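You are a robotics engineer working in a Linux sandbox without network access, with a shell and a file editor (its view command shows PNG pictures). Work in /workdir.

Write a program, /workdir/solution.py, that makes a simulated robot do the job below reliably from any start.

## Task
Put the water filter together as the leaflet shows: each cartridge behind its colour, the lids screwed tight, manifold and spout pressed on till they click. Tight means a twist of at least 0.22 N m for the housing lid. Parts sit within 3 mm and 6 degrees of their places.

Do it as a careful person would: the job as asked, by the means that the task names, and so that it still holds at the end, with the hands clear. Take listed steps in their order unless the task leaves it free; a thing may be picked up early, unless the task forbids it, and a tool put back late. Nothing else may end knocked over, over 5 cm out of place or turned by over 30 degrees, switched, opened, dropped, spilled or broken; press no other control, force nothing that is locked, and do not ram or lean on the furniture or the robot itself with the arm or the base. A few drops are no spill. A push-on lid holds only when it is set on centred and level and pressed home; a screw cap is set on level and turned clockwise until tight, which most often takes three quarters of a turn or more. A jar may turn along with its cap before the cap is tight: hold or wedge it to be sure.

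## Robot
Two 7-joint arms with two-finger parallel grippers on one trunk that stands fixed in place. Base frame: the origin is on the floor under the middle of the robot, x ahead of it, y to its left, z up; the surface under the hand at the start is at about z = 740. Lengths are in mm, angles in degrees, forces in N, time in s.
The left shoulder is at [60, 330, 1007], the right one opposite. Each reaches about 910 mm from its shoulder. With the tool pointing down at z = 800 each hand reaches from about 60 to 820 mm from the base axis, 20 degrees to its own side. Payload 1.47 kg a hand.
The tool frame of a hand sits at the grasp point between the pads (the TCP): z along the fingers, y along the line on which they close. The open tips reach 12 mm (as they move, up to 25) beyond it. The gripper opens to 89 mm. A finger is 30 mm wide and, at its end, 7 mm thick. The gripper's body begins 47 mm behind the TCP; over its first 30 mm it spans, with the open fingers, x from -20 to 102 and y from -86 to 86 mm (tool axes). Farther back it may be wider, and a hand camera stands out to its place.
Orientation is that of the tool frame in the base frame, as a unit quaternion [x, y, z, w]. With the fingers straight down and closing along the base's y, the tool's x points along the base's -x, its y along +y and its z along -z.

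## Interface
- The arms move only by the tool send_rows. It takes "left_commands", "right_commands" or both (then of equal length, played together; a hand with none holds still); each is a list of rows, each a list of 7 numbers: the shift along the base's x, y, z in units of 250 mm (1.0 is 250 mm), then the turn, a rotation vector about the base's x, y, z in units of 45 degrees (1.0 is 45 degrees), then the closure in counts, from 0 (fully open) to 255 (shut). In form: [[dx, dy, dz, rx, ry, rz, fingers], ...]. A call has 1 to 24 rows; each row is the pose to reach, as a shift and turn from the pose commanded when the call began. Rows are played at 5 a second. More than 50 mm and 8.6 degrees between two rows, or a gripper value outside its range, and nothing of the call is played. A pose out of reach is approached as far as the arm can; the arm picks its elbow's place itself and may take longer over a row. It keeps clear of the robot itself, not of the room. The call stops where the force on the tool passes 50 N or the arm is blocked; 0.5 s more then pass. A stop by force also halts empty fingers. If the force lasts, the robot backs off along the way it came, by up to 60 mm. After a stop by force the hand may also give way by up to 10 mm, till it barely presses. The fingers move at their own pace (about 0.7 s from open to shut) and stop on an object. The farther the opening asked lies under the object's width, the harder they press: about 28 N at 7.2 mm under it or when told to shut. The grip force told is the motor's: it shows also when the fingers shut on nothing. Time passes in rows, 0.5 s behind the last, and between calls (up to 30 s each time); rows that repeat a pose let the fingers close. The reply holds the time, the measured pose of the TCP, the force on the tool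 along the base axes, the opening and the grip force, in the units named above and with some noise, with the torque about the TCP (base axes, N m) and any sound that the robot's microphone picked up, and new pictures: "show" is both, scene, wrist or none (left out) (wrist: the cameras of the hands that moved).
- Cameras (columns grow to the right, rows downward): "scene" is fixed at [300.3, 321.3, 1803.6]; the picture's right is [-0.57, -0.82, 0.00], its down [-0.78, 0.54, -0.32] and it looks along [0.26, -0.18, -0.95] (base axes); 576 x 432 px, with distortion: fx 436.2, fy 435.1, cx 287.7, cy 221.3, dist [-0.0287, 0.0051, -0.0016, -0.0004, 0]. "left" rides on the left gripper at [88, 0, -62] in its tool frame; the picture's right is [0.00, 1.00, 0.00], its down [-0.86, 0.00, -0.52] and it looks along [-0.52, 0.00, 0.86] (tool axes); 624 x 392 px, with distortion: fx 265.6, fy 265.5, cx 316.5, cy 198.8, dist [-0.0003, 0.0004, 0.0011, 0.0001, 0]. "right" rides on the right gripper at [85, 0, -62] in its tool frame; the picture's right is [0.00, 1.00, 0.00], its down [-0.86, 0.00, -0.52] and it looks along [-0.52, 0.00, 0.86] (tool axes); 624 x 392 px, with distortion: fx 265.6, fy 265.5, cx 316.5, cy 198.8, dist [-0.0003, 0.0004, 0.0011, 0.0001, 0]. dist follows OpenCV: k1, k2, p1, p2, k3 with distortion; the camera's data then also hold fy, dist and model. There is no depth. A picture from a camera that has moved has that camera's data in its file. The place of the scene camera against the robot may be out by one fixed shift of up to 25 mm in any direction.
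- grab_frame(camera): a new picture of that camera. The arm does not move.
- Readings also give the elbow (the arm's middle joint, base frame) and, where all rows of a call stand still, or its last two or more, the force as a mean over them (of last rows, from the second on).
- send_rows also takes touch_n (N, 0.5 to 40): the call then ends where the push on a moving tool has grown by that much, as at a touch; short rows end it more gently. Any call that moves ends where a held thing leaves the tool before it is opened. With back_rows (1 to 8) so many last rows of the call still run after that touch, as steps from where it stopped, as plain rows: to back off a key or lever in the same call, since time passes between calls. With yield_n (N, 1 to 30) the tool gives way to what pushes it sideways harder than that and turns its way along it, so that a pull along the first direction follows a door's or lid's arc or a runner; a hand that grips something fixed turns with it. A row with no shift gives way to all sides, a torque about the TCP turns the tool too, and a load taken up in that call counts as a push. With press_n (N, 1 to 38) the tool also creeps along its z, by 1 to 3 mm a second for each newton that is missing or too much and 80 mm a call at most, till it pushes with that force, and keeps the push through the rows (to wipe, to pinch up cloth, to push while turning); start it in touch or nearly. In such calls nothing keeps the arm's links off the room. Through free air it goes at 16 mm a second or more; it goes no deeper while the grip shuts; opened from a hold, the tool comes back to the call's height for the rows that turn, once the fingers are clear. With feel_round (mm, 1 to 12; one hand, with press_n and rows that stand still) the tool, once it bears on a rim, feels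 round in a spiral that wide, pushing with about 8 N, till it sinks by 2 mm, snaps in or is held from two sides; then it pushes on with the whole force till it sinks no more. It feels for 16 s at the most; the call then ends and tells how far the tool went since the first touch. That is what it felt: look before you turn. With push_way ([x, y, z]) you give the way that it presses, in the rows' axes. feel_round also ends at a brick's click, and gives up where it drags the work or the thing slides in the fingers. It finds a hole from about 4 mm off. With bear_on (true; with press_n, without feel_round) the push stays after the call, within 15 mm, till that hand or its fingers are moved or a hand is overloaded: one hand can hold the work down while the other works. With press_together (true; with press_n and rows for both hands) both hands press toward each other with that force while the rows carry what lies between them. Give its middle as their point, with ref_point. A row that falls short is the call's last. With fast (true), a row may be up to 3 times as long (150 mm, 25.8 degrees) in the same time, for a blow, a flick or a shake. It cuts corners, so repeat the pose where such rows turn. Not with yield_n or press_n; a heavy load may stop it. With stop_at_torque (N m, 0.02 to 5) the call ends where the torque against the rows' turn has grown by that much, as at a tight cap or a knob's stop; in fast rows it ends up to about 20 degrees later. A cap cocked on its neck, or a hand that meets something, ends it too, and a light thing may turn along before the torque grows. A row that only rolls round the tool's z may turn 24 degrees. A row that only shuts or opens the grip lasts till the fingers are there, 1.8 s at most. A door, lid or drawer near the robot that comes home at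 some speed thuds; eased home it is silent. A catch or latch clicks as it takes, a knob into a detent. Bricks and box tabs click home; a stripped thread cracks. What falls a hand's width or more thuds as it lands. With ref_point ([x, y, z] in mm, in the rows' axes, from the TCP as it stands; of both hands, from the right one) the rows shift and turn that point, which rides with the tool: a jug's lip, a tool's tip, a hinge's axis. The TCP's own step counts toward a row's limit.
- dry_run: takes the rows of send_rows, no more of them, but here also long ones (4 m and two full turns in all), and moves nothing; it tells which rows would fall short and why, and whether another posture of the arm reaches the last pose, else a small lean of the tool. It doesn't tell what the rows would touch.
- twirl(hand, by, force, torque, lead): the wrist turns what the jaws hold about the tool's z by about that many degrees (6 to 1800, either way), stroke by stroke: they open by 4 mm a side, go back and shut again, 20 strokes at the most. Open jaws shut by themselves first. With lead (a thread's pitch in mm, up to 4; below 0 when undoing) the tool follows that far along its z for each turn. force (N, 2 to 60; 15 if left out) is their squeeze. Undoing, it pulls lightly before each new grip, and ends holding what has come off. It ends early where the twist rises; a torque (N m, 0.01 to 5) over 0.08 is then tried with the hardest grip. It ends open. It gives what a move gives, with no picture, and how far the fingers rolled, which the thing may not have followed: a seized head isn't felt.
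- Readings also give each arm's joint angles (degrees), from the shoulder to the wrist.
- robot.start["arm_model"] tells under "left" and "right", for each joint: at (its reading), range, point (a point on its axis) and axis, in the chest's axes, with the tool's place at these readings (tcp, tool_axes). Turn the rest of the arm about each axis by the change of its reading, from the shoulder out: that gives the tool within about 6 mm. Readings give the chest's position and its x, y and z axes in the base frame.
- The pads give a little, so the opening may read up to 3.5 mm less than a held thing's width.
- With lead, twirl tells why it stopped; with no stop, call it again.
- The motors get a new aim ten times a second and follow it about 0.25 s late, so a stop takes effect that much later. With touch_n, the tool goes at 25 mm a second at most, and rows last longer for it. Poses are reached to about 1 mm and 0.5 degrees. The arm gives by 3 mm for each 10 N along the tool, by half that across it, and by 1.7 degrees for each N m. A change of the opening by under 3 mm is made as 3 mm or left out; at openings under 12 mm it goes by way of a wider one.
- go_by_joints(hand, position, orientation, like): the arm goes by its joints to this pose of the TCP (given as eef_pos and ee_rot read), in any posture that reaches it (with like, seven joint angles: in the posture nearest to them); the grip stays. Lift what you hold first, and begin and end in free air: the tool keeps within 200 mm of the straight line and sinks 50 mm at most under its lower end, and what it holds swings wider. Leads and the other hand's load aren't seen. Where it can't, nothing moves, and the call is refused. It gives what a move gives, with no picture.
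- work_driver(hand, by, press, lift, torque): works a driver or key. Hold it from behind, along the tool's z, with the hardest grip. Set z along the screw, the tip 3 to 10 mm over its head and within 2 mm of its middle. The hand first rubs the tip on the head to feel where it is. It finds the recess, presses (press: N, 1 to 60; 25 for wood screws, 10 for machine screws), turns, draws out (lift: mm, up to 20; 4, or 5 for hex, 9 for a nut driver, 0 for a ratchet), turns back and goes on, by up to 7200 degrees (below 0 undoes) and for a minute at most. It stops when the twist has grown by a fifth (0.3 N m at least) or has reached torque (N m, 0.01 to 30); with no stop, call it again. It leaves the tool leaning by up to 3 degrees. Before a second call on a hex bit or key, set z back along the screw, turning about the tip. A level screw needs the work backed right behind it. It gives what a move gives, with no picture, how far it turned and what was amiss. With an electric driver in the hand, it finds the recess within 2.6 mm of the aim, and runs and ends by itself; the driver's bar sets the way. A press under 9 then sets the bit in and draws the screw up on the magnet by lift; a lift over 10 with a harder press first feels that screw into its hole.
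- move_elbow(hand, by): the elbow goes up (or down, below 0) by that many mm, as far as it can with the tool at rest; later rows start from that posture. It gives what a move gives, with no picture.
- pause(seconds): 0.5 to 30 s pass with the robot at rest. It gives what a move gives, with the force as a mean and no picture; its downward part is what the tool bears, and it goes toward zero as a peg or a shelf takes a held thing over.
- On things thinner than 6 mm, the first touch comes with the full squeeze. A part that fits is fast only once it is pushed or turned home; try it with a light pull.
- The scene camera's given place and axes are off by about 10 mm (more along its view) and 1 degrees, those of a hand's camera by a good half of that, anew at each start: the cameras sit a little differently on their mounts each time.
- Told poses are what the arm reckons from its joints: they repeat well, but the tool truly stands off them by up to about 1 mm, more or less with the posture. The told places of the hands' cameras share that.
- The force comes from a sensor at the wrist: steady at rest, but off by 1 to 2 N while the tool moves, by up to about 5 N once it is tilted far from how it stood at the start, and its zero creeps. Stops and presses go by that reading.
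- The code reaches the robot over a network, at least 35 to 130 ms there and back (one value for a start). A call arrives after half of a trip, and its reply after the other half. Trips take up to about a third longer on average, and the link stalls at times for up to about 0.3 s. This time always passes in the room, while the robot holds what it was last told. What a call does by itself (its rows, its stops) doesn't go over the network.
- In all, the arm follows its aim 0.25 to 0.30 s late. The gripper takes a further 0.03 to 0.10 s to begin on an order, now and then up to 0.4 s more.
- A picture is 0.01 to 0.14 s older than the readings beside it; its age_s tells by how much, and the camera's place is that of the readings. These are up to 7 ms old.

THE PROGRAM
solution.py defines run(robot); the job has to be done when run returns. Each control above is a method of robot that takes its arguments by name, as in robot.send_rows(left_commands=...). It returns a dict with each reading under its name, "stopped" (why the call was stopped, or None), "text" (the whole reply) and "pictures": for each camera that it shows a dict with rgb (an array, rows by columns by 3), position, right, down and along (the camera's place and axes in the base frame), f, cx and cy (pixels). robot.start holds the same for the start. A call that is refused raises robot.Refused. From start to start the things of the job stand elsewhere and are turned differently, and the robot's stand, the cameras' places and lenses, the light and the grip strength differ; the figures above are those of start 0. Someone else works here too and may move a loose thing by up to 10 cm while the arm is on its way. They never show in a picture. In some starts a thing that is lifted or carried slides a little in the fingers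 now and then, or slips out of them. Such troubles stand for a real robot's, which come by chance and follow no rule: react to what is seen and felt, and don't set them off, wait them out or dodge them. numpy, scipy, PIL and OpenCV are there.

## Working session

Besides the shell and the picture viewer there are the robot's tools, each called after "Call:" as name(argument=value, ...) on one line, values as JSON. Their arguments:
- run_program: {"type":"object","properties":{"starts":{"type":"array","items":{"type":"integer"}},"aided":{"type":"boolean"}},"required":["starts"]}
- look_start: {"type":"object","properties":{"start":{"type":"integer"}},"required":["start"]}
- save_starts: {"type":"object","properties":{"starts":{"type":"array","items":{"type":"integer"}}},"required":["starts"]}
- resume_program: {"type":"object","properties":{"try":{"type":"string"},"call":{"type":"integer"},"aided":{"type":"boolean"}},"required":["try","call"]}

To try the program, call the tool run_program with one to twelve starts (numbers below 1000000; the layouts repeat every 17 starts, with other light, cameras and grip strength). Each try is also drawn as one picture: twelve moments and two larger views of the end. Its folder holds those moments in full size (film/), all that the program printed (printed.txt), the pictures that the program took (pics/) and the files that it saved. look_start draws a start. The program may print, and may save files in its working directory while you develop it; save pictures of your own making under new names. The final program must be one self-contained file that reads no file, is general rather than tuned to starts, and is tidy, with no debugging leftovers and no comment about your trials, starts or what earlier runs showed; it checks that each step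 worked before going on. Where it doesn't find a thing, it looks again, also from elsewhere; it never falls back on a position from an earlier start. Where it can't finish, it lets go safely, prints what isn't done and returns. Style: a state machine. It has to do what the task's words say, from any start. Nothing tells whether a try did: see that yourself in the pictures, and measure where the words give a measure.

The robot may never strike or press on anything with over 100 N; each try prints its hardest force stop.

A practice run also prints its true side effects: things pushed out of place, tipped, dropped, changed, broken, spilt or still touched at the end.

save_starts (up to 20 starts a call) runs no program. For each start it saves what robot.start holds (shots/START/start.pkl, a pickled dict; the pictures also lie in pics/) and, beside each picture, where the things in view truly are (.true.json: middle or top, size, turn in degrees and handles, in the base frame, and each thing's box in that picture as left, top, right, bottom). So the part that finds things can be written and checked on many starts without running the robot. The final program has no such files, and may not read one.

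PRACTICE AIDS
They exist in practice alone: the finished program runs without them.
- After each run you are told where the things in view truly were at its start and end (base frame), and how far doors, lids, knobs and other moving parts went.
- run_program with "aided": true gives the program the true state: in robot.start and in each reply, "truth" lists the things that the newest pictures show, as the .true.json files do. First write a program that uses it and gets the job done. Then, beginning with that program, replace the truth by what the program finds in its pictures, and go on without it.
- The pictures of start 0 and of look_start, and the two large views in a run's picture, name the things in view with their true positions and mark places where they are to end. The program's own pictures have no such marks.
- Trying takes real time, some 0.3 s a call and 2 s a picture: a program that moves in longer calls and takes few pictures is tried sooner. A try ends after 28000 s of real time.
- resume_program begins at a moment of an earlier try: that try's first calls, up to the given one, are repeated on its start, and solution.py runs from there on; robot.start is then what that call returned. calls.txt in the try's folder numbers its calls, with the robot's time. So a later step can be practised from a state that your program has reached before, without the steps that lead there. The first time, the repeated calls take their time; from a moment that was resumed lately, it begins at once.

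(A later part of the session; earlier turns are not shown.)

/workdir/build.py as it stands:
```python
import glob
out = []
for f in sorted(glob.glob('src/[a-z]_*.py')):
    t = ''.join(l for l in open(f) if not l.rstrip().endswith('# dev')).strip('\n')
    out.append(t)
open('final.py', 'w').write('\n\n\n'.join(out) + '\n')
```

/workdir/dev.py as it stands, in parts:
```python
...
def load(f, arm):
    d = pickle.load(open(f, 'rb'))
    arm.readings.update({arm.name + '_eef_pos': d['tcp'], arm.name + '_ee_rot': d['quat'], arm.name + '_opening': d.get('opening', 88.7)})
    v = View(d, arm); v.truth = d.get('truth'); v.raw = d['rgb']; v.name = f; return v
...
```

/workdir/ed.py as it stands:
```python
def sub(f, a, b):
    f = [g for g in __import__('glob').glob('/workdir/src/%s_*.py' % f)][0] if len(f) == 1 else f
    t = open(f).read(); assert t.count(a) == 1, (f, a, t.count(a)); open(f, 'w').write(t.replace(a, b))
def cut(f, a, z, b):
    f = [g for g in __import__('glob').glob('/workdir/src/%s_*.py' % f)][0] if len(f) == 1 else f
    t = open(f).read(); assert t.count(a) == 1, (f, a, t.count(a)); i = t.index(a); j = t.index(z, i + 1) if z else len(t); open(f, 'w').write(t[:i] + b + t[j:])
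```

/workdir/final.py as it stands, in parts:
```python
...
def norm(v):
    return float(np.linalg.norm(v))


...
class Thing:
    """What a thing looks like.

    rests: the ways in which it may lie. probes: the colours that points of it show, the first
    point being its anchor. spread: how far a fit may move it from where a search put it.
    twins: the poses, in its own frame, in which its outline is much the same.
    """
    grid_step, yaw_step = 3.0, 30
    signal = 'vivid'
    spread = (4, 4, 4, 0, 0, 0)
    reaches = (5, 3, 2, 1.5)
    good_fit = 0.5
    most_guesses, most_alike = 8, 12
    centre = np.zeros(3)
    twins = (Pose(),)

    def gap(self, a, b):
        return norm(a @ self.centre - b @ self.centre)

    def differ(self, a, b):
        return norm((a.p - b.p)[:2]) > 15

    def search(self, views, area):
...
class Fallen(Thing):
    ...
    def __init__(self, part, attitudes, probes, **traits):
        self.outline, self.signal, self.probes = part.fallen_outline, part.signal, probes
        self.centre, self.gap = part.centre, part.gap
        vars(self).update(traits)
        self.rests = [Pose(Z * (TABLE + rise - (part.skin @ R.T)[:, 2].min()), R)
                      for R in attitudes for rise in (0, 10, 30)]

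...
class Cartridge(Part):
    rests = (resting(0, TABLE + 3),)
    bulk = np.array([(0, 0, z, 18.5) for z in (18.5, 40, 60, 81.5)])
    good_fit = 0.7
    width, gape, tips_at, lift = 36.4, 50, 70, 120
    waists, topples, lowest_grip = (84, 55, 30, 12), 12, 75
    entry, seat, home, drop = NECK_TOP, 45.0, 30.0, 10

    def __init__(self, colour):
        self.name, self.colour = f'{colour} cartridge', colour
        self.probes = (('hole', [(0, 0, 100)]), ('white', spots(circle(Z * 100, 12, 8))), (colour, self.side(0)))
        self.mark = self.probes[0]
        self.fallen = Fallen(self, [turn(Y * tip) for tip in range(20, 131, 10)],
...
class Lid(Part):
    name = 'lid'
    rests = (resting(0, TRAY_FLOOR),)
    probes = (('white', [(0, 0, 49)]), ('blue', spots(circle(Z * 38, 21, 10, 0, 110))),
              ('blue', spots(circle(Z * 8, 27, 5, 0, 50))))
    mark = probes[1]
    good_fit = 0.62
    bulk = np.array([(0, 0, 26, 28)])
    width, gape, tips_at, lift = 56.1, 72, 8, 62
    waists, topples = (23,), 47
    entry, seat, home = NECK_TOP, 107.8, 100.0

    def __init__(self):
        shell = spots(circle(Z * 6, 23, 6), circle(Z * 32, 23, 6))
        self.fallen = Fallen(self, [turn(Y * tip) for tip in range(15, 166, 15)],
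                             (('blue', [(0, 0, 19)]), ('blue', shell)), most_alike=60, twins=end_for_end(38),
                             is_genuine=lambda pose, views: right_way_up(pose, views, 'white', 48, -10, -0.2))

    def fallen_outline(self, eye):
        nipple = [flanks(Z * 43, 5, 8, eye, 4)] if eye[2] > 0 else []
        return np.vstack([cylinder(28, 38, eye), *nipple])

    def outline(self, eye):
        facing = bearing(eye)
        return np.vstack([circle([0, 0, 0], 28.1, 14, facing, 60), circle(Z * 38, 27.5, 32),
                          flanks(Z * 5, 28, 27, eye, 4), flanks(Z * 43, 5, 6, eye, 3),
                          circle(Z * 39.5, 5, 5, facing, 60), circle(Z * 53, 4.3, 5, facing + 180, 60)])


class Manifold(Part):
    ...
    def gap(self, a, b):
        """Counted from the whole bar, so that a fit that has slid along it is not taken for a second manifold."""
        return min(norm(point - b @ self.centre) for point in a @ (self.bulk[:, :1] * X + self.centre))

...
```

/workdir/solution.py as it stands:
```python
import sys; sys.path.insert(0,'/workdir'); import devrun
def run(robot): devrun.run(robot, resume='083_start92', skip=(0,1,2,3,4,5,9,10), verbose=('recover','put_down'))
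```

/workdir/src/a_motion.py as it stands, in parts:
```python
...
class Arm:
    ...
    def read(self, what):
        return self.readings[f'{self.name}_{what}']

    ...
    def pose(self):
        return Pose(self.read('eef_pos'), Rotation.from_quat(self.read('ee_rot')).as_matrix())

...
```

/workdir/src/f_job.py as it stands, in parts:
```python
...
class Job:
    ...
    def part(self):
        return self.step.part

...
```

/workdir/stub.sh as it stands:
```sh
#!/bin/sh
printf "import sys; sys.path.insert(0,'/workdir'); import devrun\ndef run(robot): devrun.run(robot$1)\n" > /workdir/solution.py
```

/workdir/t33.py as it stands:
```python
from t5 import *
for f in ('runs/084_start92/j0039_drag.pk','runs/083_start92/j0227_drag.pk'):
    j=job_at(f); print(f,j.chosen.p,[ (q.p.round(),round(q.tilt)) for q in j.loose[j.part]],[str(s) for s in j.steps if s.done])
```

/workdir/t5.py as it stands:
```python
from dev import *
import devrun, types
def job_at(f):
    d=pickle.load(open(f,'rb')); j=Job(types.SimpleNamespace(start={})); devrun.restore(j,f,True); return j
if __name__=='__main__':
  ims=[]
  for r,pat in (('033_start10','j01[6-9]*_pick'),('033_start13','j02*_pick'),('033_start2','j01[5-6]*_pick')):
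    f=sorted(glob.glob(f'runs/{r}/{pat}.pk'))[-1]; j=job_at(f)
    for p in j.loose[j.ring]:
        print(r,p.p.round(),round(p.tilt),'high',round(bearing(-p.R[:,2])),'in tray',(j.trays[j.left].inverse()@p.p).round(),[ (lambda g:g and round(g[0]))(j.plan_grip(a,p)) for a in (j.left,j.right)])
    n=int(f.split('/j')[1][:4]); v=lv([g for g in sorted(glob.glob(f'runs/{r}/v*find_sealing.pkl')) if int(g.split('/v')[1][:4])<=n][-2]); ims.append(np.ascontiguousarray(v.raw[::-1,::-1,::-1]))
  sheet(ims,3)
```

```bash
cd /workdir && cat >> t33.py <<'EOF'
    a,b=j.loose[j.part]; print(a@j.part.centre,b@j.part.centre,j.part.gap(a,b))
EOF
python t33.py; grep -n "gap(" src/*.py | grep -v side_gaps; grep -n "loose" runs/084_start92/log.txt; ls runs/084_start92/j*
```

```text
runs/084_start92/j0039_drag.pk [487.4 113.  787. ] [(array([487., 113., 787.]), 147), (array([481., 124., 761.]), 70)] ['lid on housing 1']
[489.2  98.9 765.2] [505.5 124.1 769.8] 30.351629692588215
runs/083_start92/j0227_drag.pk [486.9 113.4 786.9] [(array([470.,  14., 787.]), 147), (array([487., 113., 787.]), 146)] ['lid on housing 1']
[482.9   7.8 765.6] [489.3  99.2 765.2] 91.58711171912036
src/d_parts.py:77:    def gap(self, a, b):
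src/d_parts.py:120:            if all(self.gap(pose, other) > 30 for other in found) and self.is_genuine(pose, views):
src/d_parts.py:484:    def gap(self, a, b):
src/f_job.py:135:                      if all(part.gap(pose, other) > 30 for other in found)]
src/f_job.py:139:                                    if all(part.gap(pose, new) > 30 for new in found)]
src/f_job.py:430:                    if part.gap(new, pose) < 30:
runs/084_start92/j0000_recover.pk
runs/084_start92/j0003_put_down.pk
runs/084_start92/j0004_recover.pk
runs/084_start92/j0007_put_down.pk
runs/084_start92/j0008_recover.pk
runs/084_start92/j0011_put_down.pk
runs/084_start92/j0016_find.pk
runs/084_start92/j0018_recover.pk
runs/084_start92/j0022_find.pk
runs/084_start92/j0023_recover.pk
runs/084_start92/j0028_find.pk
runs/084_start92/j0039_drag.pk
runs/084_start92/j0039_pick.pk
runs/084_start92/j0039_recover.pk
runs/084_start92/j0041_find.pk
runs/084_start92/j0050_drag.pk
runs/084_start92/j0050_pick.pk
runs/084_start92/j0050_recover.pk
runs/084_start92/j0055_find.pk
runs/084_start92/j0063_drag.pk
runs/084_start92/j0063_pick.pk
runs/084_start92/j0063_recover.pk
runs/084_start92/j0065_find.pk
runs/084_start92/j0074_drag.pk
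runs/084_start92/j0074_pick.pk
runs/084_start92/j0074_recover.pk
runs/084_start92/j0079_find.pk
runs/084_start92/j0087_drag.pk
runs/084_start92/j0087_pick.pk
runs/084_start92/j0087_recover.pk
runs/084_start92/j0089_find.pk
runs/084_start92/j0098_drag.pk
runs/084_start92/j0098_pick.pk
runs/084_start92/j0098_recover.pk
runs/084_start92/j0103_find.pk
runs/084_start92/j0111_drag.pk
runs/084_start92/j0111_pick.pk
runs/084_start92/j0111_recover.pk
runs/084_start92/j0113_find.pk
runs/084_start92/j0122_drag.pk
runs/084_start92/j0122_pick.pk
runs/084_start92/j0122_recover.pk
runs/084_start92/j0127_find.pk
runs/084_start92/j0135_finish.pk
runs/084_start92/j0135_pick.pk
```

```bash
cd /workdir && cat > p4.py <<'EOF'
from ed import *
sub('d', '''    def gap(self, a, b):
        return norm(a @ self.centre - b @ self.centre)
''', '''    def is_same(self, a, b):
        return norm(a @ self.centre - b @ self.centre) < self.apart
''')
sub('d', '''    twins: the poses, in its own frame, in which its outline is much the same.
''', '''    twins: the poses, in its own frame, in which its outline is much the same. apart: sightings
    that are closer together than this are of the same thing.
''')
sub('d', '''    centre = np.zeros(3)
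    twins''', '''    centre, apart = np.zeros(3), 30
    twins''')
sub('d', "if all(self.gap(pose, other) > 30 for other in found) and", "if not any(self.is_same(pose, other) for other in found) and")
sub('d', "self.centre, self.gap = part.centre, part.gap", "self.centre, self.is_same = part.centre, part.is_same")
sub('d', '''    def gap(self, a, b):
        """Counted from the whole bar, so that a fit that has slid along it is not taken for a second manifold."""
        return min(norm(point - b @ self.centre) for point in a @ (self.bulk[:, :1] * X + self.centre))
''', '''    def is_same(self, a, b):
        """Counted from the whole bar, so that a fit that has slid along it is not taken for a second manifold."""
        return any(norm(point - b @ self.centre) < self.apart for point in a @ (self.bulk[:, :1] * X + self.centre))
''')
sub('d', '''    good_fit = 0.62
    bulk = np.array([(0, 0, 26, 28)])''', '''    good_fit, apart = 0.62, 45
    bulk = np.array([(0, 0, 26, 28)])''')
sub('d', '''    good_fit = 0.7
    width, gape, tips_at, lift = 36.4''', '''    good_fit, apart = 0.7, 45
    width, gape, tips_at, lift = 36.4''')
sub('f', "if all(part.gap(pose, other) > 30 for other in found)]", "if not any(part.is_same(pose, other) for other in found)]")
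sub('f', "if all(part.gap(pose, new) > 30 for new in found)]", "if not any(part.is_same(pose, new) for new in found)]")
sub('f', "if part.gap(new, pose) < 30:", "if part.is_same(new, pose):")
EOF
python p4.py; grep -n "\.gap(" *.py src/*.py | head; python build.py; awk 'length>120' final.py; ./stub.sh ", resume='083_start92', skip=(0,1,2,3,4,5,9,10), verbose=('recover','put_down')"
```

```text
fallback_062.py:676:            if all(self.gap(pose, other) > 30 for other in found) and self.is_genuine(pose, views):
fallback_062.py:1260:                      if all(part.gap(pose, other) > 30 for other in found)]
fallback_062.py:1264:                                    if all(part.gap(pose, new) > 30 for new in found)]
fallback_062.py:1537:                    if part.gap(new, pose) < 30:
final.py:687:            if all(self.gap(pose, other) > 30 for other in found) and self.is_genuine(pose, views):
final.py:1356:                      if all(part.gap(pose, other) > 30 for other in found)]
final.py:1360:                                    if all(part.gap(pose, new) > 30 for new in found)]
final.py:1651:                    if part.gap(new, pose) < 30:
p4.py:14:sub('d', "if all(self.gap(pose, other) > 30 for other in found) and", "if not any(self.is_same(pose, other) for other in found) and")
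p4.py:29:sub('f', "if all(part.gap(pose, other) > 30 for other in found)]", "if not any(part.is_same(pose, other) for other in found)]")
```

Call:
resume_program(try="083_start92", call=184, aided=true)

```text
start 92: the program ran to its end; ended at 600 s after 76 calls; force stops 0; side effects: none; picture: runs/085_start92/film.png
truly, at the start (base frame, mm): water filter base middle [576.0, 38.0, 817.0], turned -91.0 degrees; sediment cartridge middle [645.0, 360.0, 796.0], turned -90.0 degrees; sealing ring middle [434.0, 292.0, 752.0], turned 74.0 degrees; carbon cartridge middle [662.0, 253.0, 796.0], turned 45.0 degrees; sealing ring middle [477.0, 441.0, 754.0], turned 48.0 degrees; mineral cartridge middle [646.0, 413.0, 796.0], turned 18.0 degrees; sealing ring middle [724.0, 355.0, 757.0], turned -155.0 degrees; housing lid middle [513.0, -163.0, 772.0], turned -63.0 degrees; housing lid middle [510.0, -260.0, 772.0], turned -90.0 degrees; housing lid middle [510.0, -343.0, 772.0], turned -90.0 degrees; pipe manifold middle [600.0, -260.0, 767.0], turned -90.0 degrees; swivel spout middle [675.0, -256.0, 795.0], turned -180.0 degrees; filter lid tray middle [585.0, -260.0, 758.0], turned -90.0 degrees; cartridge tray middle [585.0, 360.0, 748.0], turned -90.0 degrees; water filter leaflet middle [846.0, 22.0, 873.0], turned -87.0 degrees
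truly, at the end (base frame, mm): water filter base middle [576.0, 39.0, 817.0], turned -91.0 degrees; sediment cartridge middle [645.0, 360.0, 796.0], turned -90.0 degrees; sealing ring middle [434.0, 292.0, 752.0], turned 74.0 degrees; carbon cartridge middle [662.0, 253.0, 796.0], turned 45.0 degrees; sealing ring middle [477.0, 441.0, 754.0], turned 48.0 degrees; mineral cartridge middle [646.0, 413.0, 796.0], turned 18.0 degrees; sealing ring middle [724.0, 355.0, 757.0], turned -155.0 degrees; housing lid middle [532.0, -213.0, 772.0], turned -137.0 degrees; housing lid middle [587.0, 143.0, 866.0], turned 119.0 degrees; pipe manifold middle [600.0, -260.0, 767.0], turned -90.0 degrees; swivel spout middle [675.0, -256.0, 795.0], turned -180.0 degrees; filter lid tray middle [585.0, -260.0, 758.0], turned -90.0 degrees; cartridge tray middle [585.0, 360.0, 748.0], turned -90.0 degrees; water filter leaflet middle [846.0, 22.0, 873.0], turned -87.0 degrees
```

```bash
cd /workdir && cut -c1-200 runs/085_start92/log.txt | head -120; cat runs/085_start92/printed.txt | tail
```

```text
resume /workdir/runs/083_start92/j0184_recover.pk 0.5019764837836476
#0 0s recover [lid on housing 2]
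       1 [549.9, -63.4, 947.8] [-0.7, -0.3, 0.4] 55.9 [167.1, -31.5, -109.7, 116.5, 89.8, -51.5, -175.4] 
   #1 posture right [167.1, -31.5, -109.7, 116.5, 89.8, -51.5, -175.4]
   #1 short .7, 116.5, 89.8, -51.5, -175.4] right_elbow: [235.0, -319.0, 1248.0] right hand out of reach, approached as far as the arm can: row 1 (row 1: joint 7 at its end (1 is at the shoulder); sho
       2 [549.2, -64.9, 947.5] [-1.0, -0.2, 0.3] 55.9 [167.5, -30.3, -110.7, 116.9, 90.5, -50.4, -175.3] 
   #2 short .7, 116.9, 90.5, -50.4, -175.3] right_elbow: [230.1, -318.1, 1251.0] right hand out of reach, approached as far as the arm can: row 1 (row 1: joint 7 at its end (1 is at the shoulder); sho
       3 [549.2, -64.6, 999.9] [-0.7, -0.3, -0.2] 55.9 [165.5, -25.5, -108.3, 109.5, 102.8, -50.4, -98.4] 
#3 447s put_down [lid on housing 2]
       4 [530.7, -157.1, 852.9] [-0.9, -0.7, 0.3] 55.9 [171.3, -68.6, -103.3, 95.0, 89.0, -94.6, -175.9] 
   #4 short 3.3, 95.0, 89.0, -94.6, -175.9] right_elbow: [341.9, -321.1, 1102.9] right hand out of reach, approached as far as the arm can: row 19 (row 19: joint 6, 7 at its end (1 is at the shoulder)
   TROUBLE the arm did not get through right [ 530.7 -157.1  852.9] 55.9
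   > lid on housing 2: the arm did not get through
#4 452s recover [lid on housing 2]
       5 [528.4, -157.1, 867.4] [-0.8, -0.2, 0.0] 55.9 [170.8, -67.3, -102.1, 95.5, 90.0, -95.4, -175.5] 
   #5 short 2.1, 95.5, 90.0, -95.4, -175.5] right_elbow: [339.0, -323.0, 1109.9] right hand out of reach, approached as far as the arm can: row 4 (row 4: joint 6, 7 at its end (1 is at the shoulder); 
       6 [527.7, -158.3, 867.3] [-1.1, 0.1, 0.2] 55.9 [170.5, -67.2, -102.0, 95.9, 90.0, -95.4, -175.4] 
   #6 short 2.0, 95.9, 90.0, -95.4, -175.4] right_elbow: [339.0, -324.9, 1110.0] right hand out of reach, approached as far as the arm can: row 1 (row 1: joint 6, 7 at its end (1 is at the shoulder); 
       7 [527.4, -158.1, 1000.8] [-0.9, -0.8, 0.9] 55.9 [175.6, -47.1, -109.2, 81.6, 109.2, -94.2, -101.5] 
#7 460s put_down [lid on housing 2]
       8 [524.9, -176.7, 882.2] [-1.2, -0.7, -0.3] 55.9 [175.2, -60.8, -111.4, 88.9, 100.3, -94.6, -151.1] 
       9 [524.8, -180.5, 888.1] [-0.6, -0.7, -0.2] 55.9 [175.4, -59.6, -112.4, 88.3, 101.7, -94.6, -159.6] 
   #9 short .4, 88.3, 101.7, -94.6, -159.6] right_elbow: [326.1, -302.9, 1138.0] right hand out of reach, approached as far as the arm can: row 2 (row 2: joint 1, 6 at its end (1 is at the shoulder); 
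   TROUBLE the arm did not get through right [ 524.8 -180.5  888.1] 55.9
   > lid on housing 2: the arm did not get through
#9 466s recover [lid on housing 2]
       10 [523.3, -182.9, 922.7] [-0.9, -0.7, -0.1] 55.9 [175.5, -54.9, -113.0, 86.6, 105.7, -95.0, -163.0] 
   #10 short .0, 86.6, 105.7, -95.0, -163.0] right_elbow: [315.2, -301.8, 1158.1] right hand out of reach, approached as far as the arm can: row 8 (row 8: joint 1, 6 at its end (1 is at the shoulder);
       11 [522.1, -208.2, 922.4] [-1.1, -0.5, 0.0] 55.9 [165.3, -57.2, -103.8, 91.4, 104.7, -94.8, -175.5] 
   #11 short .8, 91.4, 104.7, -94.8, -175.5] right_elbow: [317.7, -345.1, 1155.2] right hand out of reach, approached as far as the arm can: row 2 (row 2: joint 6, 7 at its end (1 is at the shoulder);
       12 [521.6, -208.3, 1000.4] [-1.1, -0.9, 0.1] 55.9 [171.1, -44.0, -114.2, 80.4, 118.2, -93.7, -97.8] 
#12 473s put_down [lid on housing 2]
       13 [522.9, -199.3, 896.8] [-1.2, -0.4, 0.0] 55.9 [174.6, -57.9, -114.5, 86.3, 105.8, -95.2, -164.8] 
       14 [522.2, -200.2, 898.6] [-0.9, -0.4, -0.1] 55.9 [175.3, -57.0, -115.9, 85.9, 107.0, -94.8, -172.9] 
   #14 short .9, 85.9, 107.0, -94.8, -172.9] right_elbow: [321.0, -304.1, 1147.1] right hand out of reach, approached as far as the arm can: row 2 (row 2: joint 1, 6 at its end (1 is at the shoulder);
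   TROUBLE the arm did not get through right [ 522.2 -200.2  898.6] 55.9
   > lid on housing 2: the arm did not get through
#14 479s recover [lid on housing 2]
       15 [521.4, -201.4, 924.3] [-0.9, -0.7, -0.1] 55.9 [175.5, -53.4, -116.7, 84.8, 109.8, -94.9, -175.1] 
   #15 short .7, 84.8, 109.8, -94.9, -175.1] right_elbow: [311.9, -302.9, 1162.9] right hand out of reach, approached as far as the arm can: row 6 (row 6: joint 1, 6, 7 at its end (1 is at the shoulde
       16 [519.7, -204.3, 923.2] [-1.0, -0.6, 0.1] 55.9 [174.1, -52.8, -115.9, 86.4, 110.1, -94.0, -175.5] 
   #16 short .9, 86.4, 110.1, -94.0, -175.5] right_elbow: [310.9, -309.0, 1166.0] right hand out of reach, approached as far as the arm can: row 1 (row 1: joint 1, 6, 7 at its end (1 is at the shoulde
       17 [518.5, -206.3, 963.6] [-1.1, -0.6, -0.3] 55.9 [174.9, -47.9, -117.5, 83.1, 114.3, -95.0, -132.6] 
   #17 short .5, 83.1, 114.3, -95.0, -132.6] right_elbow: [297.0, -303.9, 1185.1] right hand out of reach, approached as far as the arm can: row 9 (row 9: joint 1, 6 at its end (1 is at the shoulder);
#17 484s put_down [lid on housing 2]
       18 [519.6, -202.1, 900.8] [-1.2, -0.6, -0.6] 55.9 [175.3, -56.1, -116.5, 86.9, 107.4, -94.7, -166.9] 
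   #18 short .5, 86.9, 107.4, -94.7, -166.9] right_elbow: [318.8, -303.9, 1151.0] right hand out of reach, approached as far as the arm can: row 15 (row 15: joint 1, 6 at its end (1 is at the shoulder
   TROUBLE the arm did not get through right [ 519.6 -202.1  900.8] 55.9
   > lid on housing 2: the arm did not get through
#18 488s recover [lid on housing 2]
       19 [518.7, -204.4, 930.4] [-1.0, -0.5, -0.3] 55.9 [175.4, -52.2, -117.2, 85.5, 110.5, -95.1, -170.4] 
   #19 short .2, 85.5, 110.5, -95.1, -170.4] right_elbow: [309.0, -303.0, 1167.9] right hand out of reach, approached as far as the arm can: row 7 (row 7: joint 1, 6 at its end (1 is at the shoulder);
       20 [516.7, -216.7, 928.5] [-0.7, -0.4, -0.1] 55.9 [168.8, -53.1, -110.7, 89.6, 109.1, -94.5, -175.1] 
   #20 short .7, 89.6, 109.1, -94.5, -175.1] right_elbow: [309.9, -329.9, 1168.0] right hand out of reach, approached as far as the arm can: row 2 (row 2: joint 6, 7 at its end (1 is at the shoulder);
       21 [516.1, -216.2, 1001.0] [-1.0, -0.7, -0.1] 55.9 [173.8, -42.9, -118.9, 79.8, 119.7, -95.2, -96.7] 
#21 495s put_down [lid on housing 2]
       22 [520.0, -204.9, 901.5] [-0.8, -0.9, 0.0] 55.9 [175.3, -55.9, -116.9, 86.6, 107.8, -94.7, -168.2] 
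   #22 short .9, 86.6, 107.8, -94.7, -168.2] right_elbow: [319.0, -304.0, 1152.1] right hand out of reach, approached as far as the arm can: row 22 (row 22: joint 1, 6 at its end (1 is at the shoulder
       23 [519.4, -203.6, 901.0] [-0.6, -0.2, -0.3] 55.9 [175.0, -56.6, -115.9, 86.8, 106.9, -95.4, -174.9] 
   #23 short .9, 86.8, 106.9, -95.4, -174.9] right_elbow: [319.8, -305.1, 1148.9] right hand out of reach, approached as far as the arm can: row 2 (row 2: joint 1, 6, 7 at its end (1 is at the shoulde
   TROUBLE the arm did not get through right [ 519.4 -203.6  901. ] 55.9
   > lid on housing 2: the arm did not get through
#23 501s recover [lid on housing 2]
       24 [517.4, -203.8, 909.9] [-0.7, -0.7, 0.0] 55.9 [175.3, -54.7, -116.8, 86.8, 108.6, -95.0, -175.6] 
   #24 short .8, 86.8, 108.6, -95.0, -175.6] right_elbow: [316.0, -303.9, 1157.1] right hand out of reach, approached as far as the arm can: row 3 (row 3: joint 1, 6, 7 at its end (1 is at the shoulde
       25 [516.7, -205.4, 909.6] [-0.7, -0.5, -0.2] 55.9 [174.7, -54.4, -116.5, 87.9, 108.5, -94.6, -175.6] 
   #25 short .5, 87.9, 108.5, -94.6, -175.6] right_elbow: [314.9, -305.9, 1158.9] right hand out of reach, approached as far as the arm can: row 1 (row 1: joint 1, 6, 7 at its end (1 is at the shoulde
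       26 [514.8, -207.4, 953.5] [-0.4, -0.2, -0.1] 55.9 [174.8, -48.8, -117.2, 85.6, 112.7, -95.5, -135.5] 
   #26 short .2, 85.6, 112.7, -95.5, -135.5] right_elbow: [299.9, -304.9, 1182.0] right hand out of reach, approached as far as the arm can: row 9 (row 9: joint 1, 6 at its end (1 is at the shoulder);
#26 505s put_down [lid on housing 2]
       27 [517.5, -204.7, 901.7] [-1.0, -0.6, -0.5] 55.9 [175.2, -55.5, -116.8, 87.9, 107.4, -94.7, -165.2] 
   #27 short .8, 87.9, 107.4, -94.7, -165.2] right_elbow: [317.9, -304.8, 1153.2] right hand out of reach, approached as far as the arm can: row 11 (row 11: joint 1, 6 at its end (1 is at the shoulder
   TROUBLE the arm did not get through right [ 517.5 -204.7  901.7] 55.9
   > lid on housing 2: the arm did not get through
#27 508s recover [lid on housing 2]
       28 [516.7, -206.6, 932.2] [-0.7, -0.5, -0.6] 55.9 [175.0, -51.6, -117.1, 86.4, 110.6, -95.1, -168.9] 
   #28 short .1, 86.4, 110.6, -95.1, -168.9] right_elbow: [308.0, -305.0, 1170.1] right hand out of reach, approached as far as the arm can: row 7 (row 7: joint 1, 6 at its end (1 is at the shoulder);
       29 [516.1, -219.4, 931.5] [-0.5, -0.9, 0.0] 55.9 [168.7, -52.5, -111.1, 89.6, 109.6, -94.5, -175.3] 
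   #29 short .1, 89.6, 109.6, -94.5, -175.3] right_elbow: [308.9, -330.0, 1170.1] right hand out of reach, approached as far as the arm can: row 2 (row 2: joint 6, 7 at its end (1 is at the shoulder);
       30 [515.8, -219.5, 999.7] [-0.5, -0.4, -0.5] 55.9 [173.7, -43.0, -119.4, 79.9, 119.9, -95.3, -96.5] 
#30 515s put_down [lid on housing 2]
       31 [519.7, -205.5, 892.8] [-0.7, -0.7, -0.1] 55.9 [174.5, -57.2, -116.0, 87.4, 106.7, -94.6, -156.0] 
       32 [520.0, -205.2, 902.8] [-0.8, -0.8, -0.3] 55.9 [175.3, -55.7, -117.0, 86.5, 108.0, -94.7, -168.4] 
   #32 posture right [175.3, -55.7, -117.0, 86.5, 108.0, -94.7, -168.4]
   #32 short .0, 86.5, 108.0, -94.7, -168.4] right_elbow: [319.2, -304.0, 1151.9] right hand out of reach, approached as far as the arm can: row 2 (row 2: joint 1, 6 at its end (1 is at the shoulder);
   TROUBLE the arm did not get through right [ 520.  -205.2  902.8] 55.9
   > lid on housing 2: the arm did not get through
#32 521s recover [lid on housing 2]
       33 [519.0, -206.9, 927.0] [-0.8, -0.8, -0.3] 55.9 [175.6, -52.4, -117.9, 85.2, 110.9, -95.0, -171.1] 
   #33 short .9, 85.2, 110.9, -95.0, -171.1] right_elbow: [310.1, -303.1, 1166.1] right hand out of reach, approached as far as the arm can: row 6 (row 6: joint 1, 6 at its end (1 is at the shoulder);
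       34 [517.0, -215.6, 926.6] [-1.1, 0.0, -0.3] 55.9 [170.6, -53.1, -112.9, 87.8, 110.1, -94.7, -175.4] 
   #34 short .9, 87.8, 110.1, -94.7, -175.4] right_elbow: [310.9, -322.8, 1166.0] right hand out of reach, approached as far as the arm can: row 1 (row 1: joint 6, 7 at its end (1 is at the shoulder);
       35 [516.4, -217.8, 996.6] [-0.9, -0.5, -0.7] 55.9 [175.3, -43.2, -121.2, 79.2, 120.0, -95.4, -99.0] 
   #35 short 1.2, 79.2, 120.0, -95.4, -99.0] right_elbow: [283.0, -303.0, 1201.8] right hand out of reach, approached as far as the arm can: row 16 (row 16: joint 1, 6 at its end (1 is at the shoulder
#35 528s put_down [lid on housing 2]
       36 [519.6, -205.7, 900.7] [-1.1, -0.6, 0.0] 55.9 [175.5, -56.0, -117.3, 86.3, 108.1, -94.8, -165.8] 
       37 [519.5, -205.6, 900.8] [-1.0, -0.6, -0.1] 55.9 [175.5, -55.9, -117.3, 86.3, 108.1, -94.8, -165.7] 
   #37 short .3, 86.3, 108.1, -94.8, -165.7] right_elbow: [319.0, -303.9, 1150.9] right hand out of reach, approached as far as the arm can: row 1 (row 1: joint 1, 6 at its end (1 is at the shoulder);
   TROUBLE the arm did not get through right [ 519.5 -205.6  900.8] 55.9
   > lid on housing 2: the arm did not get through
#37 534s recover [lid on housing 2]
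       38 [518.5, -207.8, 925.9] [-0.3, -0.2, -0.8] 55.9 [175.1, -53.3, -116.9, 84.8, 110.5, -95.8, -168.4] 
   #38 short .9, 84.8, 110.5, -95.8, -168.4] right_elbow: [312.2, -305.1, 1163.0] right hand out of reach, approached as far as the arm can: row 6 (row 6: joint 1, 6 at its end (1 is at the shoulder);
       39 [517.9, -220.7, 925.3] [-1.0, -1.1, -0.5] 55.9 [168.9, -53.6, -111.5, 88.4, 109.8, -94.6, -175.1] 
   #39 short .5, 88.4, 109.8, -94.6, -175.1] right_elbow: [312.1, -330.0, 1164.9] right hand out of reach, approached as far as the arm can: row 2 (row 2: joint 6, 7 at its end (1 is at the shoulder);
       40 [517.9, -221.0, 1000.3] [-1.0, -0.3, -0.6] 55.9 [174.9, -42.6, -121.9, 78.1, 121.5, -94.9, -97.6] 
#40 540s put_down [lid on housing 2]
       41 [520.8, -205.7, 892.4] [-0.6, -0.7, -0.5] 55.9 [174.9, -57.3, -116.4, 86.5, 107.1, -94.7, -156.3] 
       42 [520.5, -205.4, 901.9] [-0.9, -0.7, -0.4] 55.9 [175.4, -55.8, -117.3, 86.1, 108.3, -94.6, -168.6] 
   #42 short .3, 86.1, 108.3, -94.6, -168.6] right_elbow: [319.0, -304.0, 1151.8] right hand out of reach, approached as far as the arm can: row 2 (row 2: joint 1, 6 at its end (1 is at the shoulder);
   TROUBLE the arm did not get through right [ 520.5 -205.4  901.9] 55.9
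   > lid on housing 2: the arm did not get through
#42 546s recover [lid on housing 2]
       43 [519.6, -207.1, 926.3] [-1.2, -0.6, -0.6] 55.9 [175.3, -53.3, -117.0, 84.7, 110.2, -95.8, -170.9] 
   #43 short .0, 84.7, 110.2, -95.8, -170.9] right_elbow: [312.2, -304.0, 1162.8] right hand out of reach, approached as far as the arm can: row 6 (row 6: joint 1, 6 at its end (1 is at the shoulder);
       44 [518.0, -215.7, 925.9] [-0.7, -0.5, -0.9] 55.9 [170.6, -53.2, -113.0, 87.6, 110.1, -94.6, -175.6] 
   #44 short .0, 87.6, 110.1, -94.6, -175.6] right_elbow: [311.9, -323.0, 1165.8] right hand out of reach, approached as far as the arm can: row 1 (row 1: joint 6, 7 at its end (1 is at the shoulder);
       45 [516.6, -218.1, 995.1] [-0.4, -0.5, -0.3] 55.9 [175.2, -43.2, -121.5, 79.1, 120.6, -95.0, -102.0] 
   #45 short .5, 79.1, 120.6, -95.0, -102.0] right_elbow: [283.0, -304.1, 1202.1] right hand out of reach, approached as far as the arm can: row 16 (row 16: joint 1, 6 at its end (1 is at the shoulder
#45 553s put_down [lid on housing 2]
```

```bash
cd /workdir && grep -n -i "refus\|go_by" runs/085_start92/calls.txt | head -5; sed -n 183,192p runs/085_start92/calls.txt | cut -c1-300; cat > solution.py <<'EOF'
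import sys; sys.path.insert(0,'/workdir')
from src.f_job import *
def run(robot):
    a=Arm(robot,'right',dict(robot.start)); print(a.pose.p,a.read('joint angles'))
    def tr(pose,like):
        try:
            r=robot.go_by_joints(hand='right',position=pose.p.tolist(),orientation=Rotation.from_matrix(pose.R).as_quat().tolist(),**({'like':like} if like else {}))
            a.readings.update(r); print('OK',like,r['stopped'],a.pose.p,a.read('joint angles')); return True
        except robot.Refused as e: print('refused',like,e)
    for z in (0,100,200):
        if tr(a.home+Z*z,[0,0,0,100,0,80,-105]): break
EOF
```

```text
22:22 44.4 s go_by_joints
41:41 83.5 s go_by_joints
64:64 125.2 s go_by_joints
183 437.1 s send_rows
184 441.4 s send_rows
185 442.2 s send_rows
186 443.1 s send_rows
187 446.9 s send_rows
188 451.6 s send_rows
189 452.9 s send_rows
190 453.8 s send_rows
191 459.6 s send_rows
192 464.8 s send_rows
```

Call:
resume_program(try="085_start92", call=187)

```text
start 92: the program ran to its end; ended at 447 s after 3 calls; force stops 0; side effects: wf lid0 is still touched; picture: runs/086_start92/film.png
truly, at the start (base frame, mm): water filter base middle [576.0, 38.0, 817.0], turned -91.0 degrees; sediment cartridge middle [645.0, 360.0, 796.0], turned -90.0 degrees; sealing ring middle [434.0, 292.0, 752.0], turned 74.0 degrees; carbon cartridge middle [662.0, 253.0, 796.0], turned 45.0 degrees; sealing ring middle [477.0, 441.0, 754.0], turned 48.0 degrees; mineral cartridge middle [646.0, 413.0, 796.0], turned 18.0 degrees; sealing ring middle [724.0, 355.0, 757.0], turned -155.0 degrees; housing lid middle [513.0, -163.0, 772.0], turned -63.0 degrees; housing lid middle [510.0, -260.0, 772.0], turned -90.0 degrees; housing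 lid middle [510.0, -343.0, 772.0], turned -90.0 degrees; pipe manifold middle [600.0, -260.0, 767.0], turned -90.0 degrees; swivel spout middle [675.0, -256.0, 795.0], turned -180.0 degrees; filter lid tray middle [585.0, -260.0, 758.0], turned -90.0 degrees; cartridge tray middle [585.0, 360.0, 748.0], turned -90.0 degrees; water filter leaflet middle [846.0, 22.0, 873.0], turned -87.0 degrees
truly, at the end (base frame, mm): water filter base middle [576.0, 39.0, 817.0], turned -91.0 degrees; sediment cartridge middle [645.0, 360.0, 796.0], turned -90.0 degrees; sealing ring middle [434.0, 292.0, 752.0], turned 74.0 degrees; carbon cartridge middle [662.0, 253.0, 796.0], turned 45.0 degrees; sealing ring middle [477.0, 441.0, 754.0], turned 48.0 degrees; mineral cartridge middle [646.0, 413.0, 796.0], turned 18.0 degrees; sealing ring middle [724.0, 355.0, 757.0], turned -155.0 degrees; housing lid middle [555.0, -64.0, 990.0], turned 129.0 degrees; housing lid middle [587.0, 143.0, 866.0], turned 119.0 degrees; housing lid middle [489.0, 98.0, 764.0], turned -69.0 degrees; pipe manifold middle [600.0, -260.0, 767.0], turned -90.0 degrees; swivel spout middle [675.0, -256.0, 795.0], turned -180.0 degrees; filter lid tray middle [585.0, -260.0, 758.0], turned -90.0 degrees; water filter leaflet middle [846.0, 22.0, 873.0], turned -87.0 degrees; cartridge tray middle [585.0, 360.0, 748.0], turned -90.0 degrees
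[ 549.4  -64.8 1000. ] [165.5, -25.5, -108.3, 109.5, 102.8, -50.4, -98.4]
refused [0, 0, 0, 100, 0, 80, -105] it found no way there; nothing moved
refused [0, 0, 0, 100, 0, 80, -105] it found no way there; nothing moved
refused [0, 0, 0, 100, 0, 80, -105] it found no way there; nothing moved
```

```bash
cd /workdir && cat runs/086_start92/printed.txt
```

```text
[ 549.4  -64.8 1000. ] [165.5, -25.5, -108.3, 109.5, 102.8, -50.4, -98.4]
refused [0, 0, 0, 100, 0, 80, -105] it found no way there; nothing moved
refused [0, 0, 0, 100, 0, 80, -105] it found no way there; nothing moved
refused [0, 0, 0, 100, 0, 80, -105] it found no way there; nothing moved
```

```bash
cd /workdir && python - <<'EOF'
import pickle,glob
from dev import *
for f in sorted(glob.glob('runs/083_start92/j01[5-8]*.pk')):
    r=pickle.load(open(f,'rb'))['readings']; print(f[-22:], r['right_eef_pos'], r['right_joint angles'])
for f in sorted(glob.glob('runs/083_start*/j*_pick.pk')):
    d=pickle.load(open(f,'rb')); r=d['readings']; j=r[d['arm']+'_joint angles']
    if abs(j[2])>30: print(f[5:], j, round(d['chosen'].tilt))
EOF
```

```text
start92/j0156_align.pk [540.9, -219.0, 846.4] [-7.6, 28.1, 11.5, 101.6, 20.5, 72.4, -137.2]
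rt92/j0156_put_down.pk [540.9, -219.0, 846.4] [-7.6, 28.1, 11.5, 101.6, 20.5, 72.4, -137.2]
_start92/j0162_find.pk [533.0, -199.4, 816.8] [25.5, 33.8, -12.3, 94.7, 6.3, 76.3, -4.2]
_start92/j0171_pick.pk [543.0, -269.0, 917.8] [26.0, 6.7, -19.4, 117.8, 2.5, 56.0, 88.6]
start92/j0183_align.pk [517.1, -203.5, 844.9] [150.0, -30.6, -130.0, 159.0, 15.1, -59.0, -27.5]
art92/j0184_recover.pk [550.0, -63.2, 945.7] [168.3, -30.4, -111.5, 116.7, 90.3, -50.3, -175.1]
rt92/j0186_put_down.pk [547.1, -72.5, 947.8] [160.6, -37.8, -101.0, 118.5, 85.3, -57.4, -175.4]
art92/j0187_recover.pk [547.0, -73.1, 948.2] [163.3, -31.0, -106.9, 118.6, 89.8, -50.9, -175.5]
rt92/j0189_put_down.pk [546.3, -74.4, 950.9] [162.7, -30.7, -106.3, 118.5, 90.5, -50.9, -176.1]
083_start83/j0117_pick.pk [37.8, 28.7, -61.1, 105.8, 28.5, 62.3, 71.5] 98
083_start83/j0144_pick.pk [37.5, 40.4, -55.3, 91.1, 35.3, 67.4, 98.9] 89
083_start83/j0168_pick.pk [42.1, 35.8, -55.6, 97.4, 32.1, 64.2, 121.7] 90
083_start83/j0195_pick.pk [40.3, 34.4, -53.0, 97.9, 30.4, 63.0, 122.5] 90
083_start83/j0223_pick.pk [38.7, 33.5, -50.9, 97.4, 28.6, 63.2, 123.7] 90
083_start83/j0250_pick.pk [36.4, 32.1, -47.7, 97.7, 26.6, 62.1, 125.1] 90
083_start83/j0277_pick.pk [34.8, 30.7, -45.2, 97.7, 24.1, 61.7, 126.7] 90
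083_start83/j0303_pick.pk [33.5, 30.3, -43.5, 98.1, 23.4, 60.9, 127.3] 90
083_start83/j0327_pick.pk [32.0, 29.7, -41.6, 98.1, 22.1, 60.8, 127.6] 90
083_start83/j0351_pick.pk [30.7, 28.4, -39.9, 98.2, 20.6, 60.6, 128.4] 90
083_start83/j0412_pick.pk [27.5, 44.6, -47.4, 79.4, 33.8, 70.1, 73.0] 90
083_start83/j0438_pick.pk [40.9, 35.2, -54.1, 97.4, 31.4, 63.8, 121.9] 90
083_start83/j0464_pick.pk [37.3, 32.6, -48.8, 97.8, 27.3, 62.1, 124.7] 89
083_start83/j0486_pick.pk [15.7, 26.4, -33.4, 91.2, 15.4, 66.9, -161.4] 0
083_start83/j0550_pick.pk [46.3, 34.4, -45.8, 93.7, 27.0, 63.7, 98.9] 90
083_start83/j0582_pick.pk [43.1, 39.5, -45.8, 86.4, 30.2, 66.8, 119.9] 90
083_start83/j0609_pick.pk [34.5, 32.1, -60.2, 103.9, 31.6, 62.7, 120.8] 90
083_start84/j0115_pick.pk [39.6, 28.7, -44.9, 100.6, 23.0, 60.3, 86.8] 90
083_start84/j0135_pick.pk [38.5, 30.9, -42.4, 96.9, 23.6, 61.5, 88.9] 90
083_start84/j0165_pick.pk [39.5, 3.4, -50.9, 126.7, 3.4, 51.4, 139.4] 90
083_start84/j0194_pick.pk [38.8, 3.1, -50.1, 127.0, 2.9, 50.8, 139.6] 90
083_start87/j0124_pick.pk [59.5, 12.7, -52.3, 117.9, 12.6, 54.9, 132.6] 100
083_start87/j0156_pick.pk [44.3, 34.2, -38.5, 87.9, 22.5, 65.7, 76.8] 90
083_start87/j0191_pick.pk [55.7, 23.6, -47.6, 108.2, 20.6, 57.0, 125.5] 90
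083_start87/j0214_pick.pk [54.0, 24.1, -42.0, 105.4, 18.8, 57.8, 129.1] 90
083_start87/j0241_pick.pk [41.2, 33.0, -34.1, 87.8, 19.5, 65.3, 78.5] 90
083_start87/j0265_pick.pk [42.0, 33.2, -35.3, 88.1, 20.4, 65.3, 78.1] 89
083_start87/j0297_pick.pk [54.9, 37.6, -50.3, 91.8, 31.2, 65.3, 81.8] 90
083_start87/j0379_pick.pk [36.5, 28.1, -59.1, 107.5, 27.8, 60.1, 86.3] 90
083_start87/j0408_pick.pk [53.5, 23.3, -65.9, 115.2, 25.2, 57.1, 101.9] 90
083_start87/j0437_pick.pk [61.3, 18.7, -70.3, 120.2, 21.6, 55.1, 126.0] 90
083_start87/j0506_pick.pk [44.4, 17.7, -47.0, 111.5, 15.5, 57.4, 117.1] 82
083_start87/j0528_pick.pk [45.1, 17.4, -47.5, 111.9, 15.2, 57.0, 117.5] 82
083_start87/j0550_pick.pk [42.3, 19.2, -45.0, 109.2, 15.7, 57.9, 109.7] 82
083_start87/j0571_pick.pk [38.2, 18.1, -40.8, 109.2, 14.1, 58.0, 107.7] 82
083_start87/j0589_pick.pk [33.7, 16.8, -35.7, 109.5, 11.5, 57.4, 107.7] 82
083_start87/j0609_pick.pk [33.5, 16.4, -35.5, 110.0, 11.6, 56.7, 106.5] 82
083_start87/j0631_pick.pk [29.6, 14.7, -31.0, 111.1, 9.1, 56.6, 107.9] 82
083_start87/j0652_pick.pk [29.1, 15.5, -30.8, 110.2, 9.2, 56.7, 106.1] 82
083_start87/j0696_pick.pk [47.1, 19.4, -58.6, 114.4, 19.9, 57.0, 104.9] 86
083_start87/j0720_pick.pk [43.6, 18.1, -54.7, 114.3, 17.7, 56.2, 104.4] 86
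083_start87/j0743_pick.pk [42.2, 18.2, -53.5, 113.8, 17.5, 56.4, 103.2] 86
083_start87/j0780_pick.pk [45.5, 22.2, -50.2, 109.5, 20.0, 57.5, 103.9] 89
083_start87/j0807_pick.pk [51.0, 21.4, -62.6, 115.1, 22.8, 56.7, 103.9] 89
083_start88/j0283_pick.pk [53.5, 29.4, -44.0, 101.6, 23.6, 58.4, 126.3] 90
083_start89/j0089_pick.pk [40.1, 1.5, -41.2, 128.3, 1.3, 50.4, 141.2] 90
083_start89/j0168_pick.pk [30.1, 16.5, -30.2, 109.1, 9.8, 56.8, 135.2] 97
083_start90/j0186_pick.pk [68.1, 20.4, -38.3, 101.2, 13.9, 63.5, 132.3] 0
083_start90/j0266_pick.pk [64.2, 8.1, -39.6, 117.5, 6.2, 56.2, 137.6] 90
083_start90/j0303_pick.pk [53.3, 8.7, -31.2, 117.0, 5.5, 55.7, 137.8] 147
083_start91/j0098_pick.pk [25.7, 26.5, -60.8, 110.1, 27.2, 59.1, 71.2] 90
083_start92/j0273_pick.pk [36.6, 26.8, -48.1, 99.6, 21.9, 63.5, 75.7] 90
```

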